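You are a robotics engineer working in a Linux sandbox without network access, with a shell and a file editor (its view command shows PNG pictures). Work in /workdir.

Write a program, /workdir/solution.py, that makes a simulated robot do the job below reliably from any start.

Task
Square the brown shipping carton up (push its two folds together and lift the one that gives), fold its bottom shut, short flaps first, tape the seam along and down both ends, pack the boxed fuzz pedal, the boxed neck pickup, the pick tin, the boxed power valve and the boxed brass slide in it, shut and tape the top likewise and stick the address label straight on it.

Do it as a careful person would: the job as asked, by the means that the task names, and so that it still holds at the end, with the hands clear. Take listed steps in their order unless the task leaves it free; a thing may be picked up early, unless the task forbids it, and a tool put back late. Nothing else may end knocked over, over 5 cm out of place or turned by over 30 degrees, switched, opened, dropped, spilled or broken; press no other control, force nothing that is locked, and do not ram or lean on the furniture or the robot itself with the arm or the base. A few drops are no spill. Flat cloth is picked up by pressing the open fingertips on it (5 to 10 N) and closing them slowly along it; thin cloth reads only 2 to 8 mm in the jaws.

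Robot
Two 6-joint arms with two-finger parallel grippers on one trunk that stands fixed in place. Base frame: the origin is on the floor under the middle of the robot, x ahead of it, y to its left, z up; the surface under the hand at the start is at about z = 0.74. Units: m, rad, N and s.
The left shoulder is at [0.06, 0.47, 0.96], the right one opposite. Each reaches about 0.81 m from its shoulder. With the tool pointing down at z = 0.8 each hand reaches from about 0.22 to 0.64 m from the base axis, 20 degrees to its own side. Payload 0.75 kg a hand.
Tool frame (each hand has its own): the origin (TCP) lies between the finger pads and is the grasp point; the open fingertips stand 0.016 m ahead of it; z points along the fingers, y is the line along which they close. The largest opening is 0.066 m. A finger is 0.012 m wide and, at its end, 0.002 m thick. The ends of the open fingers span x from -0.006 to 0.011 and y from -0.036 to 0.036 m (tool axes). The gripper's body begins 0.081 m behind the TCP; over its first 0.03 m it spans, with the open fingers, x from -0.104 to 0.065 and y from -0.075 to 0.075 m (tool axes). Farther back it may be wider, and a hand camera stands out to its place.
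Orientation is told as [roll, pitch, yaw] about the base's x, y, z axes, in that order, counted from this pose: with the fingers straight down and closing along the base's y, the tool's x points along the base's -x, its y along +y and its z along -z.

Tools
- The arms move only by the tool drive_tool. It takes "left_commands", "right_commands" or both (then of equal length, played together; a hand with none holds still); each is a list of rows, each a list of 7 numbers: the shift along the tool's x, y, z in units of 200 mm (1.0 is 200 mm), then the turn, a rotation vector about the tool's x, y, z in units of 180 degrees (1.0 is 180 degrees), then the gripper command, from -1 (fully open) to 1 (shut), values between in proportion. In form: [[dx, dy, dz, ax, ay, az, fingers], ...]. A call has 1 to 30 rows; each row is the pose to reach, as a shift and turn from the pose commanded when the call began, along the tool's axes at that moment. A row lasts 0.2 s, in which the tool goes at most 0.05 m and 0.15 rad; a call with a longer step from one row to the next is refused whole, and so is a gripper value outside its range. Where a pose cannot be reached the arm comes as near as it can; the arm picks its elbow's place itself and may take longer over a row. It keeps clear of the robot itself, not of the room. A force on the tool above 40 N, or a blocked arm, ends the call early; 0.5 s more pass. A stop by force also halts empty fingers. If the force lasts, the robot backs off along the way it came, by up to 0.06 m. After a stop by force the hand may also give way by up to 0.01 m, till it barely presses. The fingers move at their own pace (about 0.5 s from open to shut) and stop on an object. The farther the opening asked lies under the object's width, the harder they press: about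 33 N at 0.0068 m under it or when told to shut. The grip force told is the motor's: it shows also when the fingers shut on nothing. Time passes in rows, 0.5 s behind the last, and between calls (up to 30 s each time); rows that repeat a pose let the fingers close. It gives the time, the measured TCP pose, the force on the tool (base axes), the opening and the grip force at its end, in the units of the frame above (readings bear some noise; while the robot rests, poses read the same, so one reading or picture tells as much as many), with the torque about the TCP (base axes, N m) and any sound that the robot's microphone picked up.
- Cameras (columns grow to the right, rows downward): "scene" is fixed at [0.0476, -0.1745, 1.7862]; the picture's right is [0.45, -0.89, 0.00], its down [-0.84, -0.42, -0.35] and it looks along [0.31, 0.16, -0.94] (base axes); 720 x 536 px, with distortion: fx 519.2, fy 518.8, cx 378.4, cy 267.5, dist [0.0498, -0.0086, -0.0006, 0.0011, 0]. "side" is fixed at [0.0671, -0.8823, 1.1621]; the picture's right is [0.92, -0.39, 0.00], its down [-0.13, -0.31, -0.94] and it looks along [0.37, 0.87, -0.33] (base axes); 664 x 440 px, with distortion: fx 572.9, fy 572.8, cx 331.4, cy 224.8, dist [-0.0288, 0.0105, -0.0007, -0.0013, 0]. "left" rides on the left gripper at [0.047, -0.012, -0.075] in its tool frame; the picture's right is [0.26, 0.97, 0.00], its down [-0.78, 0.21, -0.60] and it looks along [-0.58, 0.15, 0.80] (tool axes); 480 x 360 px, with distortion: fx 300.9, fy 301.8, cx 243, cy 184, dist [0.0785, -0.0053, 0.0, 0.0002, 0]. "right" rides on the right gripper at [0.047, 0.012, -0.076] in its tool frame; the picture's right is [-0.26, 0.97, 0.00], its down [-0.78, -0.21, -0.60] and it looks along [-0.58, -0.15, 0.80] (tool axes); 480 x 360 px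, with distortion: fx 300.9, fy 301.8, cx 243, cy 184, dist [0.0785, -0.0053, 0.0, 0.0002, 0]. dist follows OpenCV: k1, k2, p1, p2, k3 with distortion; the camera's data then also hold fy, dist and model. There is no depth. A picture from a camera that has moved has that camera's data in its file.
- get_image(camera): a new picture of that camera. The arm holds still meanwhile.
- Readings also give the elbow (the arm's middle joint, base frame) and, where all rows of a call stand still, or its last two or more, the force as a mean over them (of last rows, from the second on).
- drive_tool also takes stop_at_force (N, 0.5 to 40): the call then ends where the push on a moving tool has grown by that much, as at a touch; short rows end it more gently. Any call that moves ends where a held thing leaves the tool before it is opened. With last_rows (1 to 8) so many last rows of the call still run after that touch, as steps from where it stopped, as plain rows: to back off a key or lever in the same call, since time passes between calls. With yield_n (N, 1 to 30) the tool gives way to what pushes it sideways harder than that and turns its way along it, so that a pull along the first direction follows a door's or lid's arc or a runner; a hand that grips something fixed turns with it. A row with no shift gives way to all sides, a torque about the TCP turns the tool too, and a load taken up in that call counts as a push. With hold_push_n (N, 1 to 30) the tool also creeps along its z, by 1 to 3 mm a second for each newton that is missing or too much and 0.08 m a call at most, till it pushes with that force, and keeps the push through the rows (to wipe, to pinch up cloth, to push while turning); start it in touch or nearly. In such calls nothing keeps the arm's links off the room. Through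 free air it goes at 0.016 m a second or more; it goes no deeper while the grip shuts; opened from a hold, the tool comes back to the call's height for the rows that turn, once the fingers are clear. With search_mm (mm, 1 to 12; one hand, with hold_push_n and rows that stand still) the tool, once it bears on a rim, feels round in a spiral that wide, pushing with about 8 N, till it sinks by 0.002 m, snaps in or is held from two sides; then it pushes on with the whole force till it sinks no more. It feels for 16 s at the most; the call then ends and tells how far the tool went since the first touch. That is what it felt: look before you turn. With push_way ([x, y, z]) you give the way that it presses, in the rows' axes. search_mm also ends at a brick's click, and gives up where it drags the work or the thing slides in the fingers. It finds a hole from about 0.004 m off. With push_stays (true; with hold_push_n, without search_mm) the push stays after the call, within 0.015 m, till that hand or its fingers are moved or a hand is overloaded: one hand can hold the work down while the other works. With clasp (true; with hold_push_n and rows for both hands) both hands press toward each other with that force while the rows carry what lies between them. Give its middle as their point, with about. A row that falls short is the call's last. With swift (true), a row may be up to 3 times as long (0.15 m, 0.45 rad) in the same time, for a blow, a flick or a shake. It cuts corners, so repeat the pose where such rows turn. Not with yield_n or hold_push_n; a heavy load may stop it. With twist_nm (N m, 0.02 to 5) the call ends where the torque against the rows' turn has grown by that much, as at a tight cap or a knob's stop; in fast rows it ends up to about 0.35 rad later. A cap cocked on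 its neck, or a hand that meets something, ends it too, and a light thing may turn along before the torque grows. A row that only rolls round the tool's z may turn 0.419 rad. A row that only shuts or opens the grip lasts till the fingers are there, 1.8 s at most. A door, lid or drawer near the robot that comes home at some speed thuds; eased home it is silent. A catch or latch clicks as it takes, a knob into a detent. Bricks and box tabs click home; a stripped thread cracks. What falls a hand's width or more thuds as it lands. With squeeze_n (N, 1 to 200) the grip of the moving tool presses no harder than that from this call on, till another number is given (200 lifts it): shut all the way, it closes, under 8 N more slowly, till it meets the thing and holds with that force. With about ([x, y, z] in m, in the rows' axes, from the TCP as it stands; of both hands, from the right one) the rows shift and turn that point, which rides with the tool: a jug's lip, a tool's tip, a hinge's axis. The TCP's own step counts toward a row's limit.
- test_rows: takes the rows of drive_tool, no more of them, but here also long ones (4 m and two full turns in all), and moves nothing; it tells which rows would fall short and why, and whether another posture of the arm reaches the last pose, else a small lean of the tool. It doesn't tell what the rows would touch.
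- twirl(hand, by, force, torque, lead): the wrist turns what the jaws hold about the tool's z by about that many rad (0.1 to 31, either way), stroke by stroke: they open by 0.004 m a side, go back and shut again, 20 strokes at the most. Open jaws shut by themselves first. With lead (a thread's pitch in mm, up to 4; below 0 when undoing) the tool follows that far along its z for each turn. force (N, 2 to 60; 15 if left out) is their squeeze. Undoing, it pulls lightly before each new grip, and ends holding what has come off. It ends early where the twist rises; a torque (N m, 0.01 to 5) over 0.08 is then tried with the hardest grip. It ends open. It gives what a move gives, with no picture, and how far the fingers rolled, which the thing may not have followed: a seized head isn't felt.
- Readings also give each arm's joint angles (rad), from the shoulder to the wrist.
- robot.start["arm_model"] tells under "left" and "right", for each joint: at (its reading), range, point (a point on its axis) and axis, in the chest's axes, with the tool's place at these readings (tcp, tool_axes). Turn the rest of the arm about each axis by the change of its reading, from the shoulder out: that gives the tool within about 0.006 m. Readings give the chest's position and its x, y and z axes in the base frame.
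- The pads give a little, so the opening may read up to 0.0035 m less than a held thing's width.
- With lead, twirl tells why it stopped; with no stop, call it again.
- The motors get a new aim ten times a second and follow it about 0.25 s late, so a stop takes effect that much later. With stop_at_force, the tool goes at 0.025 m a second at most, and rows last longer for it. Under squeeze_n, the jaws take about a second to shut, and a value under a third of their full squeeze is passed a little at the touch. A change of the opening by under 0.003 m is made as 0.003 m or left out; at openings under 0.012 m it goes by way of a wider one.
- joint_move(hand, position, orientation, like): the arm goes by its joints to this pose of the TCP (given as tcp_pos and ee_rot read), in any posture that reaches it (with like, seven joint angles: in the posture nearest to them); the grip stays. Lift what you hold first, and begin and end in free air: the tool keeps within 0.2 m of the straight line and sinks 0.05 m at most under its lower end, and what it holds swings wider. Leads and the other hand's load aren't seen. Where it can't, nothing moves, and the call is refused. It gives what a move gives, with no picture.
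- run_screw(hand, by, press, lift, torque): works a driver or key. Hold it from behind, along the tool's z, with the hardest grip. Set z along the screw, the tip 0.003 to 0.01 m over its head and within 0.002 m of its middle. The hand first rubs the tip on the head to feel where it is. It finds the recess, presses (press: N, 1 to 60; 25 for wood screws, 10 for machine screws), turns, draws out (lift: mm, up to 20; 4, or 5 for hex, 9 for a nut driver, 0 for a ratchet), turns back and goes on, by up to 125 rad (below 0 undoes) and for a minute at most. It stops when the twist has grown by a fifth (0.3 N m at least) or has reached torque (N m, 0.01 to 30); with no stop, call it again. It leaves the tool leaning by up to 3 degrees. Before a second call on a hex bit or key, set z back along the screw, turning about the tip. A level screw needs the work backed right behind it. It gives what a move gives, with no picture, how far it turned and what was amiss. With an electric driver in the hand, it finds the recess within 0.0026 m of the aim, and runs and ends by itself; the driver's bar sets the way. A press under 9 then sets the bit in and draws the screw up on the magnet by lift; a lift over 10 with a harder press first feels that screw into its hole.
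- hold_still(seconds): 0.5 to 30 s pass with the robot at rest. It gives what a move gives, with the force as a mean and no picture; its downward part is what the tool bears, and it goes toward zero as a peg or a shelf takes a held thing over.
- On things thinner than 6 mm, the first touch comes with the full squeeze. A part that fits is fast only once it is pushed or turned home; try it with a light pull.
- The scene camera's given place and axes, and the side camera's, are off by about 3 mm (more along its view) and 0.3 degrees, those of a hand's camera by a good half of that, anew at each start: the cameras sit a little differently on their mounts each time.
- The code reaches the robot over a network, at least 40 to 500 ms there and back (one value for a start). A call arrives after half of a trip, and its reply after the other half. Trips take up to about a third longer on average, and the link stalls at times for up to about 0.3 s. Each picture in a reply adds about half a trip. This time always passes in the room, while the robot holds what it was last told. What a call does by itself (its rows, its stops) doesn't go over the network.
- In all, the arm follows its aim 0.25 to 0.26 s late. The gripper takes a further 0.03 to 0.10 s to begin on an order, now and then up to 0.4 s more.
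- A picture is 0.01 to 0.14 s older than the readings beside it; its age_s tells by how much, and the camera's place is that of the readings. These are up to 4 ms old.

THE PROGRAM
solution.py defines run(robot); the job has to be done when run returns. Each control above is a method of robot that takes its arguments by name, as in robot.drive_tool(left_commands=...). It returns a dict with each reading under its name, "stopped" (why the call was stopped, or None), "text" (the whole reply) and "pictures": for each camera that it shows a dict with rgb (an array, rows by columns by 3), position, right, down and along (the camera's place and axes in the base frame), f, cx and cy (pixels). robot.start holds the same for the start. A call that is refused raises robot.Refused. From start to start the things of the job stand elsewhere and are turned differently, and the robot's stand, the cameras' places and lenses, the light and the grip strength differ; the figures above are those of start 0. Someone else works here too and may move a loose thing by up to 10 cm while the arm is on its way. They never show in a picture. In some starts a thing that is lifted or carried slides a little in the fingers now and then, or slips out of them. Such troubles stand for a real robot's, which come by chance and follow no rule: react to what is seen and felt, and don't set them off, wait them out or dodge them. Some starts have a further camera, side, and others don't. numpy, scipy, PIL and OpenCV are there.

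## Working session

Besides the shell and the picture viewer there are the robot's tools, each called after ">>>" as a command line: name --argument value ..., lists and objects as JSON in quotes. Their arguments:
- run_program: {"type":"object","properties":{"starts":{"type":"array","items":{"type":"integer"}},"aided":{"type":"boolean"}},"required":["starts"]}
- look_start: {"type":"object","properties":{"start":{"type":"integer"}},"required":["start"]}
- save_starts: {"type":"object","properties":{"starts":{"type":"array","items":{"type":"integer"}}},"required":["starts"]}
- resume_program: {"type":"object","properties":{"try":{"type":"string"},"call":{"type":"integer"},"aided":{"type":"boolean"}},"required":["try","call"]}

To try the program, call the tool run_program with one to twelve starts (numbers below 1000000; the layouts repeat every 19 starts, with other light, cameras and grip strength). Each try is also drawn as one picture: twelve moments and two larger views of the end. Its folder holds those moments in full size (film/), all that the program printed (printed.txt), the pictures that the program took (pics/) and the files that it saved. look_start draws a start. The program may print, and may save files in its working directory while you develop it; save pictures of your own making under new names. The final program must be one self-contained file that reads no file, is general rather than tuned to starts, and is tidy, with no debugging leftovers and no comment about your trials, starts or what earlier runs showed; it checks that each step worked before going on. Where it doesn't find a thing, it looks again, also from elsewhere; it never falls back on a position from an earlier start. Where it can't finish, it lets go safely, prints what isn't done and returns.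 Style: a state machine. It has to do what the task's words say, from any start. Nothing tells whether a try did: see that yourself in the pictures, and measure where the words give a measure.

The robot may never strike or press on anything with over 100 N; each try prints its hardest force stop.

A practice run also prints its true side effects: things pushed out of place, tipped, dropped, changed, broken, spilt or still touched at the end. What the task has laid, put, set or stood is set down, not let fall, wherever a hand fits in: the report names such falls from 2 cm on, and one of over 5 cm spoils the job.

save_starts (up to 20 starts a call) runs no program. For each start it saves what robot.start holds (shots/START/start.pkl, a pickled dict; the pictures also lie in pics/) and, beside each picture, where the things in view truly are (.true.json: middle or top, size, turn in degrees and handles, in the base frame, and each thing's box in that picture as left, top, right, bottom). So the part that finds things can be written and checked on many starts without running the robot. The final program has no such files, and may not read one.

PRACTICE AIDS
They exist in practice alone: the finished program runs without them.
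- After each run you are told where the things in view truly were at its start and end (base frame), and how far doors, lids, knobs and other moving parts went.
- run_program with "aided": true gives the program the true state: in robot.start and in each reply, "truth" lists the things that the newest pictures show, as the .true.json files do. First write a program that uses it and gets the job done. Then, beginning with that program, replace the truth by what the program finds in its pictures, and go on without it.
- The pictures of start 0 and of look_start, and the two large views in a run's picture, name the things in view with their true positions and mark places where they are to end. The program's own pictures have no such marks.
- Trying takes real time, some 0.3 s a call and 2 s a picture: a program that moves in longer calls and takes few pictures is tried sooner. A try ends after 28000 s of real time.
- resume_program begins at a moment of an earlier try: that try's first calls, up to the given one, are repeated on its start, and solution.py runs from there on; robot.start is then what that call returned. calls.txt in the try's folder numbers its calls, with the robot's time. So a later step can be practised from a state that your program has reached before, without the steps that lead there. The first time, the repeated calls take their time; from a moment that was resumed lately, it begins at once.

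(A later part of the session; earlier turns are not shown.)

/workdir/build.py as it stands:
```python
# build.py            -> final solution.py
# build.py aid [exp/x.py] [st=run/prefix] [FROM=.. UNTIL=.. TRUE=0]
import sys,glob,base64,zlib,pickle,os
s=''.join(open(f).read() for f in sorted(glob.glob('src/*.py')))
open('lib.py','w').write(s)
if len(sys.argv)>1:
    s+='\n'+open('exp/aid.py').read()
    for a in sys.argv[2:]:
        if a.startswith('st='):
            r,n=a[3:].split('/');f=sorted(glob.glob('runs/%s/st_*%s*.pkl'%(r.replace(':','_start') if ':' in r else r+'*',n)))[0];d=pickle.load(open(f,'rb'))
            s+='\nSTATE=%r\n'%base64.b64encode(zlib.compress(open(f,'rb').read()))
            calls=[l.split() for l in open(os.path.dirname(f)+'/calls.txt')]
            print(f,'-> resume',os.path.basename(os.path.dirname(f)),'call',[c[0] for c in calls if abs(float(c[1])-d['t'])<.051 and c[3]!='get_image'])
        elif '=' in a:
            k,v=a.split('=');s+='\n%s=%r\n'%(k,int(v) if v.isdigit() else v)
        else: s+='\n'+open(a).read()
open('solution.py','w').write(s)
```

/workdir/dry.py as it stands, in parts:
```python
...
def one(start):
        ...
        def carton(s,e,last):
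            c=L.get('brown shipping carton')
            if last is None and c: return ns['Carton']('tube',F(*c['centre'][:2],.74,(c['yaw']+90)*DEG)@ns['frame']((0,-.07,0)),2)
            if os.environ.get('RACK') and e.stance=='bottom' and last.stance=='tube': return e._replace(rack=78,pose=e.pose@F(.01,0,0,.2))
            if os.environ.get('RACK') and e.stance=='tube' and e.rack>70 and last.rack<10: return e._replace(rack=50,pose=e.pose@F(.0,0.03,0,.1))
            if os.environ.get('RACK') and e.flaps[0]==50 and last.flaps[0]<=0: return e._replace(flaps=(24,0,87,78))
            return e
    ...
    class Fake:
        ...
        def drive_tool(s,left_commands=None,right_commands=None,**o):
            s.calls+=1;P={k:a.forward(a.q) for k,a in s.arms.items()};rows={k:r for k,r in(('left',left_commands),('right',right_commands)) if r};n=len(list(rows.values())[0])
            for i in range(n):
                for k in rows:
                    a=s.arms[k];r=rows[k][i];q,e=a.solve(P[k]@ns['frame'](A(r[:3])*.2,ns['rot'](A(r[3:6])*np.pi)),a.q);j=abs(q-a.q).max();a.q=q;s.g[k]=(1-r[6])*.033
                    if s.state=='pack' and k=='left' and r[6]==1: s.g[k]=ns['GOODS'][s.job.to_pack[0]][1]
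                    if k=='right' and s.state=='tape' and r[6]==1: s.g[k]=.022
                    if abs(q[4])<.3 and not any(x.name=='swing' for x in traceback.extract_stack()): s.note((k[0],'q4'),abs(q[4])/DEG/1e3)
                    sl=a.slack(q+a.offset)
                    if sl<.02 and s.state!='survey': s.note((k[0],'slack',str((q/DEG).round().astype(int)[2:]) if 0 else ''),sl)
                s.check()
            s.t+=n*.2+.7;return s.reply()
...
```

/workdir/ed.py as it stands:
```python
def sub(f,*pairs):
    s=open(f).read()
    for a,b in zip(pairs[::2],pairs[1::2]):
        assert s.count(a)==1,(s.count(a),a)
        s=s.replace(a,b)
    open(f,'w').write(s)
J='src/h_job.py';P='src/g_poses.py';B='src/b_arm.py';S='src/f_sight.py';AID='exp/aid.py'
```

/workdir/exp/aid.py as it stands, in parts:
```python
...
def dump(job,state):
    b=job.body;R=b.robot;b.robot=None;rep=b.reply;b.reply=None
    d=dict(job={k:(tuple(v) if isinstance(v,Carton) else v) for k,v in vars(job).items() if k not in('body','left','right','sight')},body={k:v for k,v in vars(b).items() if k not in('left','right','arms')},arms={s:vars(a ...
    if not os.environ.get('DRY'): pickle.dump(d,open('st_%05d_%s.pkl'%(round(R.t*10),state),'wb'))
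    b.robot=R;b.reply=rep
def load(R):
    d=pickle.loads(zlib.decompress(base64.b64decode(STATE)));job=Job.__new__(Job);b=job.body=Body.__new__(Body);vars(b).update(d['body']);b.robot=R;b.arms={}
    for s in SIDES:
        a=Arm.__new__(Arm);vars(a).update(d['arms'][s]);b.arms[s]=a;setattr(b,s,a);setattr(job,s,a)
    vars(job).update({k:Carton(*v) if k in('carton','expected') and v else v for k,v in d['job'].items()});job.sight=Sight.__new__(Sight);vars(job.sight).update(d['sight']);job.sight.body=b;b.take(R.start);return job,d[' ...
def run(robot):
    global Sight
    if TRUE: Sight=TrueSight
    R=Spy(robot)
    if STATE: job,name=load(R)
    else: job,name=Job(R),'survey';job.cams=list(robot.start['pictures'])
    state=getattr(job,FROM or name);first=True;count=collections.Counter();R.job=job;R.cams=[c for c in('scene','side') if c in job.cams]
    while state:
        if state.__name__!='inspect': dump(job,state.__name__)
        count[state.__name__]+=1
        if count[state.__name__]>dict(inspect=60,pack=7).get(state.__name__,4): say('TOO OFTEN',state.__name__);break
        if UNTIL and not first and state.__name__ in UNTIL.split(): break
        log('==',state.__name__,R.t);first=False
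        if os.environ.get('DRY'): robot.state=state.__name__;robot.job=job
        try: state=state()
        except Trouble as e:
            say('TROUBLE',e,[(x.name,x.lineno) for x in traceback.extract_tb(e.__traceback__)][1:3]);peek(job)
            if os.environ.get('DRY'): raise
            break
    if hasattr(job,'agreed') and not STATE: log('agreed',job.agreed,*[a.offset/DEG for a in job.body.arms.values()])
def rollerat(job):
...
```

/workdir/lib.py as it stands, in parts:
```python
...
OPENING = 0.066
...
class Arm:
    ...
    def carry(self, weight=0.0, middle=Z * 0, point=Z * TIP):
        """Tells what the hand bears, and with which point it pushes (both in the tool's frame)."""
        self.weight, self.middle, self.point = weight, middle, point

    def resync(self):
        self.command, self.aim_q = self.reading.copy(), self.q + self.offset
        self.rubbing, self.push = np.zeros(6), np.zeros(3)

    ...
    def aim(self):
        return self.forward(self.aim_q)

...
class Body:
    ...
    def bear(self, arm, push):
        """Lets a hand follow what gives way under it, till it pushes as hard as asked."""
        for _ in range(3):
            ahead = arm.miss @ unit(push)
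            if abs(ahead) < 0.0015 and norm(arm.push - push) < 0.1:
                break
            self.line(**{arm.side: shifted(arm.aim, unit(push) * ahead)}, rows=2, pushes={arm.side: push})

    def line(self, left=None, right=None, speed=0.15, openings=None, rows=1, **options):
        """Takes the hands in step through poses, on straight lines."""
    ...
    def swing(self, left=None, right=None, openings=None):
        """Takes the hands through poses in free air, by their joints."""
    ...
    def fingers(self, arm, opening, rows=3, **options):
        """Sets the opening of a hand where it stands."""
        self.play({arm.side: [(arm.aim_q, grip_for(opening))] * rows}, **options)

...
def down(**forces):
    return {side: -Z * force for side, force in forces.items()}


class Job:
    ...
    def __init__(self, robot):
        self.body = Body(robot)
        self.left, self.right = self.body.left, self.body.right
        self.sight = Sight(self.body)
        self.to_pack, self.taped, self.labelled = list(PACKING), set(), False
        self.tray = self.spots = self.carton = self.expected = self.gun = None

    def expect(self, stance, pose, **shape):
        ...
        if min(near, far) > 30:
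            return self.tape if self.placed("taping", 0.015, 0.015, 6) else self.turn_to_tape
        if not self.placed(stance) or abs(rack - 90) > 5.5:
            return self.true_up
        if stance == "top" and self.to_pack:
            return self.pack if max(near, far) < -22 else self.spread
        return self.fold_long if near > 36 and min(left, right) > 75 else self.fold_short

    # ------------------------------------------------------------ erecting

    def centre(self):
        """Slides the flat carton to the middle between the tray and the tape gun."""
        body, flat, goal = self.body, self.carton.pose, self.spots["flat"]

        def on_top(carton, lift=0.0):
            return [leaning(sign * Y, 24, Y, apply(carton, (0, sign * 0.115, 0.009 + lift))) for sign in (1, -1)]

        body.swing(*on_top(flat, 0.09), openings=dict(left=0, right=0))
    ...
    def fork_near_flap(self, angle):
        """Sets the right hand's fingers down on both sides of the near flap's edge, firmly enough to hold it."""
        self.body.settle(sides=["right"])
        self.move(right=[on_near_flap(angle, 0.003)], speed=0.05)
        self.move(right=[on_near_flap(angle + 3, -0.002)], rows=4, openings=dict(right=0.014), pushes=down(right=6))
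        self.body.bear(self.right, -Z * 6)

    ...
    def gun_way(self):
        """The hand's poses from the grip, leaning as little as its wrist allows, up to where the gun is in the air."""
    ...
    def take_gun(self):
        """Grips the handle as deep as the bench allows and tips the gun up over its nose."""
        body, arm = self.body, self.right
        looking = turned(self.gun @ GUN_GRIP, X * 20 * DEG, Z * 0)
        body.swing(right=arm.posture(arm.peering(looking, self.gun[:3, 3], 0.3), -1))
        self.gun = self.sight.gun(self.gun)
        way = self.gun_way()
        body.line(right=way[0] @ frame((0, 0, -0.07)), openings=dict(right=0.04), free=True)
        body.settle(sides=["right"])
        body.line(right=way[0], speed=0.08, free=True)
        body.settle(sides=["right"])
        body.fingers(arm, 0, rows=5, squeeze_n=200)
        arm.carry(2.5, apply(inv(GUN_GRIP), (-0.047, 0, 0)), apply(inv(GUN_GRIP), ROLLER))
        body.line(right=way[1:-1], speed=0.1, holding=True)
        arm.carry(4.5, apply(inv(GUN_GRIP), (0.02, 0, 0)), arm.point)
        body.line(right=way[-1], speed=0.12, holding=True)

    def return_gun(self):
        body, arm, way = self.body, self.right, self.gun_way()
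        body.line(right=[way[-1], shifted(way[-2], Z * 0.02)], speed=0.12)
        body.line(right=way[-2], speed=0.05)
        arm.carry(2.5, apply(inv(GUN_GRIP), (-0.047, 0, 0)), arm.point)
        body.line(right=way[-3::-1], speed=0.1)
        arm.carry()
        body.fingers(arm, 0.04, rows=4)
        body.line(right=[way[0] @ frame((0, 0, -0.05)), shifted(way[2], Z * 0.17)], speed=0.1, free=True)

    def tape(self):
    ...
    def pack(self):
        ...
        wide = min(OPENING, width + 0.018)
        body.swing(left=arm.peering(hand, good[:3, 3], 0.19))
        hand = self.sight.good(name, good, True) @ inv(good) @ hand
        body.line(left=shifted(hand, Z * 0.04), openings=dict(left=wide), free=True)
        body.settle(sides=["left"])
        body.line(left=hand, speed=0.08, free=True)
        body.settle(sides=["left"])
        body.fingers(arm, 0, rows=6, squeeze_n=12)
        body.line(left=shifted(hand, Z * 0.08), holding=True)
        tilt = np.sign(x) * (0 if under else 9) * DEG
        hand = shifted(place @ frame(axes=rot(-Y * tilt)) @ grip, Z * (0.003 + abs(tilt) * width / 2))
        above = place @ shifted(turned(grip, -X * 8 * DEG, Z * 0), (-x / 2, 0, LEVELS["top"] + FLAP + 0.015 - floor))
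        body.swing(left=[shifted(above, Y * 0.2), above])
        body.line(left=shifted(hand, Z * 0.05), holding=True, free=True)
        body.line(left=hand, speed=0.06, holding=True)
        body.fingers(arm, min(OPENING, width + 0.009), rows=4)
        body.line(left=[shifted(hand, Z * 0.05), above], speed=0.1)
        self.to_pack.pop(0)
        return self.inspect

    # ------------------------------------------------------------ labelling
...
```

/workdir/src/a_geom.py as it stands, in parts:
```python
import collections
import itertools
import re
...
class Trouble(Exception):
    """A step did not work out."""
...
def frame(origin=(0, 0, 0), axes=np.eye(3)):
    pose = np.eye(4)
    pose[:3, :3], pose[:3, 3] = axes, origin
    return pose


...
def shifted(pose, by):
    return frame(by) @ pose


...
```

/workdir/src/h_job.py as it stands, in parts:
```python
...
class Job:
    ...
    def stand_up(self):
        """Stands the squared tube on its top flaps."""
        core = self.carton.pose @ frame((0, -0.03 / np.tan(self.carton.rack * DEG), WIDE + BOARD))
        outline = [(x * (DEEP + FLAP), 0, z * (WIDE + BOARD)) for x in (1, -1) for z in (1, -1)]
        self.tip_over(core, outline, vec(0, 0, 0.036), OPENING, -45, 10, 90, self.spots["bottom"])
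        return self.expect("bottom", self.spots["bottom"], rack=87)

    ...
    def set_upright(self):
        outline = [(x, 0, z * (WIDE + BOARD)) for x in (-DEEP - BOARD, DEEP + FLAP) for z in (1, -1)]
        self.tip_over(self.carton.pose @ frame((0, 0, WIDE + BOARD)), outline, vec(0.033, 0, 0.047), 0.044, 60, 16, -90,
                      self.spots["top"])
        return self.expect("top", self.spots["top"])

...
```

```bash
cd /workdir && python3 - <<'E'
from ed import *
sub(J,'''openings=dict(right=0.014), pushes=down(right=6))
        self.body.bear(self.right, -Z * 6)''','''openings=dict(right=0.014), pushes=down(right=7))
        self.body.bear(self.right, -Z * 8)''',
'''        self.tray = self.spots = self.carton = self.expected = self.gun = None
''','''        self.tray = self.spots = self.carton = self.expected = self.gun = self.taken_from = None
        self.load = {}      # for a hand that holds something: the state that deals with it after a mishap
''',
'''    # ------------------------------------------------------------ erecting
''','''    def recover(self):
        """Backs the hands off what they touch, and sees to what they hold before anything else."""
        for arm in (self.left, self.right):
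            arm.resync()
        for side, arm in sorted(self.body.arms.items(), key=lambda item: item[0] in self.load):
            with contextlib.suppress(Trouble):
                if side not in self.load:
                    self.body.fingers(arm, arm.opening + 0.012)
                    self.body.line(**{side: arm.aim @ frame((0, 0, -0.05))}, speed=0.06)
            with contextlib.suppress(Trouble):
                rise = Z * np.clip(1.06 - arm.aim[2, 3], 0.02, 0.25)
                self.body.line(**{side: [shifted(arm.aim, rise / 2), shifted(arm.aim, rise + arm.sign * Y * 0.08)]},
                               speed=0.1)
        return next(iter(self.load.values()), self.inspect if self.spots else self.survey)

    def left_undone(self):
        steps = {"squaring the carton": self.carton and self.carton.stance != "tube",
                 "shutting and taping the bottom": "bottom" in self.taped,
                 "packing the " + ", ".join(self.to_pack): not self.to_pack,
                 "shutting and taping the top": "top" in self.taped, "labelling": self.labelled}
        return [step for step, done in steps.items() if not done]

    # ------------------------------------------------------------ erecting
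''',
'''        body.fingers(arm, 0, rows=5, squeeze_n=200)
''','''        body.fingers(arm, 0, rows=5, squeeze_n=200)
        if abs(arm.opening - HANDLE) > 0.004:
            raise Trouble("the tape gun's handle is not in the grip")
        self.load["right"] = self.return_gun
''','''        body, arm, way = self.body, self.right, self.gun_way()
''','''        """Stands the gun on its nose where it lay, and lets it sink on its side."""
        body, arm, way = self.body, self.right, self.gun_way()
        if arm.opening < HANDLE / 2:
            arm.carry()
            del self.load["right"]
            raise Trouble("the tape gun has slipped out")
''','''        body.fingers(arm, 0.04, rows=4)
        body.line(right=[way[0] @ frame((0, 0, -0.05)), shifted(way[2], Z * 0.17)], speed=0.1, free=True)
''','''        del self.load["right"]
        body.fingers(arm, 0.04, rows=4)
        body.line(right=[way[0] @ frame((0, 0, -0.05)), shifted(way[2], Z * 0.17)], speed=0.1, free=True)
        return self.inspect
''','''        body.line(left=shifted(hand, Z * 0.08), holding=True)
''','''        if not -0.007 < arm.opening - width < 0.004:
            raise Trouble(f"the {name} is not in the grip")
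        self.load["left"], self.taken_from = self.return_good, hand
        body.line(left=shifted(hand, Z * 0.08), holding=True)
''','''        body.fingers(arm, min(OPENING, width + 0.009), rows=4)
        body.line(left=[shifted(hand, Z * 0.05), above], speed=0.1)
        self.to_pack.pop(0)
        return self.inspect
''','''        del self.load["left"]
        body.fingers(arm, min(OPENING, width + 0.009), rows=4)
        self.to_pack.pop(0)
        body.line(left=[shifted(hand, Z * 0.05), above], speed=0.1)
        return self.inspect

    def return_good(self):
        body, arm, hand = self.body, self.left, self.taken_from
        if arm.opening > 0.015:
            body.swing(left=shifted(hand, Z * 0.15))
            body.line(left=[shifted(hand, Z * 0.03), shifted(hand, Z * 0.002)], speed=0.08)
        del self.load["left"]
        body.fingers(arm, arm.opening + 0.012, rows=4)
        body.line(left=shifted(arm.aim, Z * 0.05), speed=0.1)
        return self.inspect
''')
sub('src/e_things.py','''TWIST = ''','''HANDLE = 0.022                                              # its handle's thickness
TWIST = ''')
sub('src/a_geom.py','import itertools','import contextlib\nimport itertools')
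sub(AID,'''            if os.environ.get('DRY'): raise
            break''','''            if os.environ.get('DRY'): raise
            troubles+=1;state=job.recover
            if troubles>3: break''','state=getattr(job,FROM or name);','troubles=0;vars(job).setdefault("load",{});state=getattr(job,FROM or name);',
"count[state.__name__]+=1\n        if count[state.__name__]>dict(inspect=60,pack=7).get(state.__name__,4)","count[state.__name__]+=1\n        if count[state.__name__]>dict(inspect=70,pack=8).get(state.__name__,5)",
"if k not in('body','left','right','sight')}","if k not in('body','left','right','sight','load')}")
E
sed -i "s/if s.state=='pack' and k=='left' and r\[6\]==1: s.g\[k\]=ns\['GOODS'\]\[s.job.to_pack\[0\]\]\[1\]/&\n                    if s.state=='tape' and k=='right' and r[6]==1: s.g[k]=.022/" dry.py; sed -n 90,125p dry.py; python3 build.py aid; python3 dry.py 0 3 7 | cut -c1-300
```

```text
                    if s.state=='pack' and k=='left' and r[6]==1: s.g[k]=ns['GOODS'][s.job.to_pack[0]][1]
                    if s.state=='tape' and k=='right' and r[6]==1: s.g[k]=.022
                    if k=='right' and s.state=='tape' and r[6]==1: s.g[k]=.022
                    if abs(q[4])<.3 and not any(x.name=='swing' for x in traceback.extract_stack()): s.note((k[0],'q4'),abs(q[4])/DEG/1e3)
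                    sl=a.slack(q+a.offset)
                    if sl<.02 and s.state!='survey': s.note((k[0],'slack',str((q/DEG).round().astype(int)[2:]) if 0 else ''),sl)
                s.check()
            s.t+=n*.2+.7;return s.reply()
        def get_image(s,camera): s.sz=0;return {'pictures':{camera:st['pictures'].get(camera,st['pictures']['scene'])},'truth':[]}
        def test_rows(s,**k): return {'text':''}
        def hold_still(s,seconds): return s.reply()
    f=Fake()
    try:
        with contextlib.redirect_stdout(io.StringIO()): ns['run'](f)
        print('start',start,T,'dry ok: %.0f s, %d calls'%(f.t,f.calls))
    except Exception:
        print('start',start,T,f.state,''.join([l for l in traceback.format_exc().splitlines(True) if '^^' not in l and '~~' not in l][-7:]),{k:(a.q*57.3).round() for k,a in f.arms.items()})
    by=collections.defaultdict(list)
    for k,(d,l) in worst.items(): by[k[0]].append('%s %.0f@%d'%('-'.join(k[1:]),d*1e3,l));SEEN.add(l)
    for k,v in by.items(): print('   ',k,'; '.join(v))
for s in sys.argv[1:] or['11']: one(s)
if os.environ.get('SRC','1')=='1':
    for l in sorted(SEEN): print(l,src.split('\n')[l-1].strip()[:90])
start 0 [0.33  0.322] pack   File "solution.py", line 1313, in f
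    r=getattr(s.r,k)(**kw);s.n+=1;s.t=r.get('time_s',s.t)
  File "/workdir/dry.py", line 96, in drive_tool
    s.check()
  File "/workdir/dry.py", line 78, in check
    if n=='finger' and(o in('table','carton') or o=='gun' and s.state=='tape' or s.state=='pack' and o in('tray',job.to_pack[0])): continue
IndexError: list index out of range
 {'left': array([ 52.,  35.,  81.,  -0.,  64., -38.]), 'right': array([ 40., -12., 100.,  20.,  76., -53.])}
    square r-finger-gun 2@842
    stand_up r-cam-gun -0@909; r-wrist-feeder 6@907
    fold_short l-rail-carton -1@1001
    lay_down r-rail-gun 6@914
    set_upright r-rail-gun 6@907; l-cam-slide 4@914
start 3 [0.43  0.322] pack   File "solution.py", line 1313, in f
    r=getattr(s.r,k)(**kw);s.n+=1;s.t=r.get('time_s',s.t)
  File "/workdir/dry.py", line 96, in drive_tool
    s.check()
  File "/workdir/dry.py", line 78, in check
    if n=='finger' and(o in('table','carton') or o=='gun' and s.state=='tape' or s.state=='pack' and o in('tray',job.to_pack[0])): continue
IndexError: list index out of range
 {'left': array([ 52.,  35.,  81.,  -0.,  64., -38.]), 'right': array([ 40., -12., 101.,  20.,  76., -53.])}
    fold_short l-rail-carton -1@1001
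    set_upright r-rail-gun 3@909
start 7 [0.43  0.272] pack   File "solution.py", line 1313, in f
    r=getattr(s.r,k)(**kw);s.n+=1;s.t=r.get('time_s',s.t)
  File "/workdir/dry.py", line 96, in drive_tool
    s.check()
  File "/workdir/dry.py", line 78, in check
    if n=='finger' and(o in('table','carton') or o=='gun' and s.state=='tape' or s.state=='pack' and o in('tray',job.to_pack[0])): continue
IndexError: list index out of range
 {'left': array([ 53.,  38.,  77.,  -0.,  66., -37.]), 'right': array([ 37., -14., 102.,  20.,  77., -55.])}
    fold_short l-rail-carton -1@1001
    set_upright r-rail-gun 6@909
842 body.both(apart(0.01, -0.003), speed=0.03)
907 body.both(hands(core, 0.022), free=True)
909 body.both(hands(core), speed=0.03, pushes=squeeze(core, 2))
914 body.both(hands(tipped(1), lift=-0.002), speed=0.04, pushes=squeeze(goal, 6))
1001 move([straddling(47, -0.001, 0, 0.004)], rows=4, openings=dict(left=0.016))
```

```bash
cd /workdir && sed -i "s/o in('tray',job.to_pack\[0\])/o in('tray',*job.to_pack[:1])/; /if s.state=='tape' and k=='right' and r\[6\]==1/d" dry.py && sed -i 's/OPENING, -45, 10, 90,/OPENING, -45, 11.5, 90,/; s/0.044, 60, 16, -90,/0.044, 60, 17, -90,/' src/h_job.py && python3 build.py aid; SRC=0 python3 dry.py 0 10 | cut -c1-300
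```

```text
start 0 [0.33  0.322] dry ok: 740 s, 351 calls
    square r-finger-gun 2@842
    stand_up r-cam-gun 2@909
    fold_short l-rail-carton -1@1001
    lay_down r-rail-gun 6@914
    set_upright l-cam-slide 6@914
    fold_shortT l-rail-carton -1@1001
    labelT r-finger-feeder -0@1254; hands 1@1279
start 10 [0.43  0.372] dry ok: 746 s, 352 calls
    fold_short l-rail-carton -1@1001
    set_upright r-rail-gun 4@909
    fold_shortT l-rail-carton -1@1001
    labelT r-finger-feeder -0@1254; hands 1@1279
```

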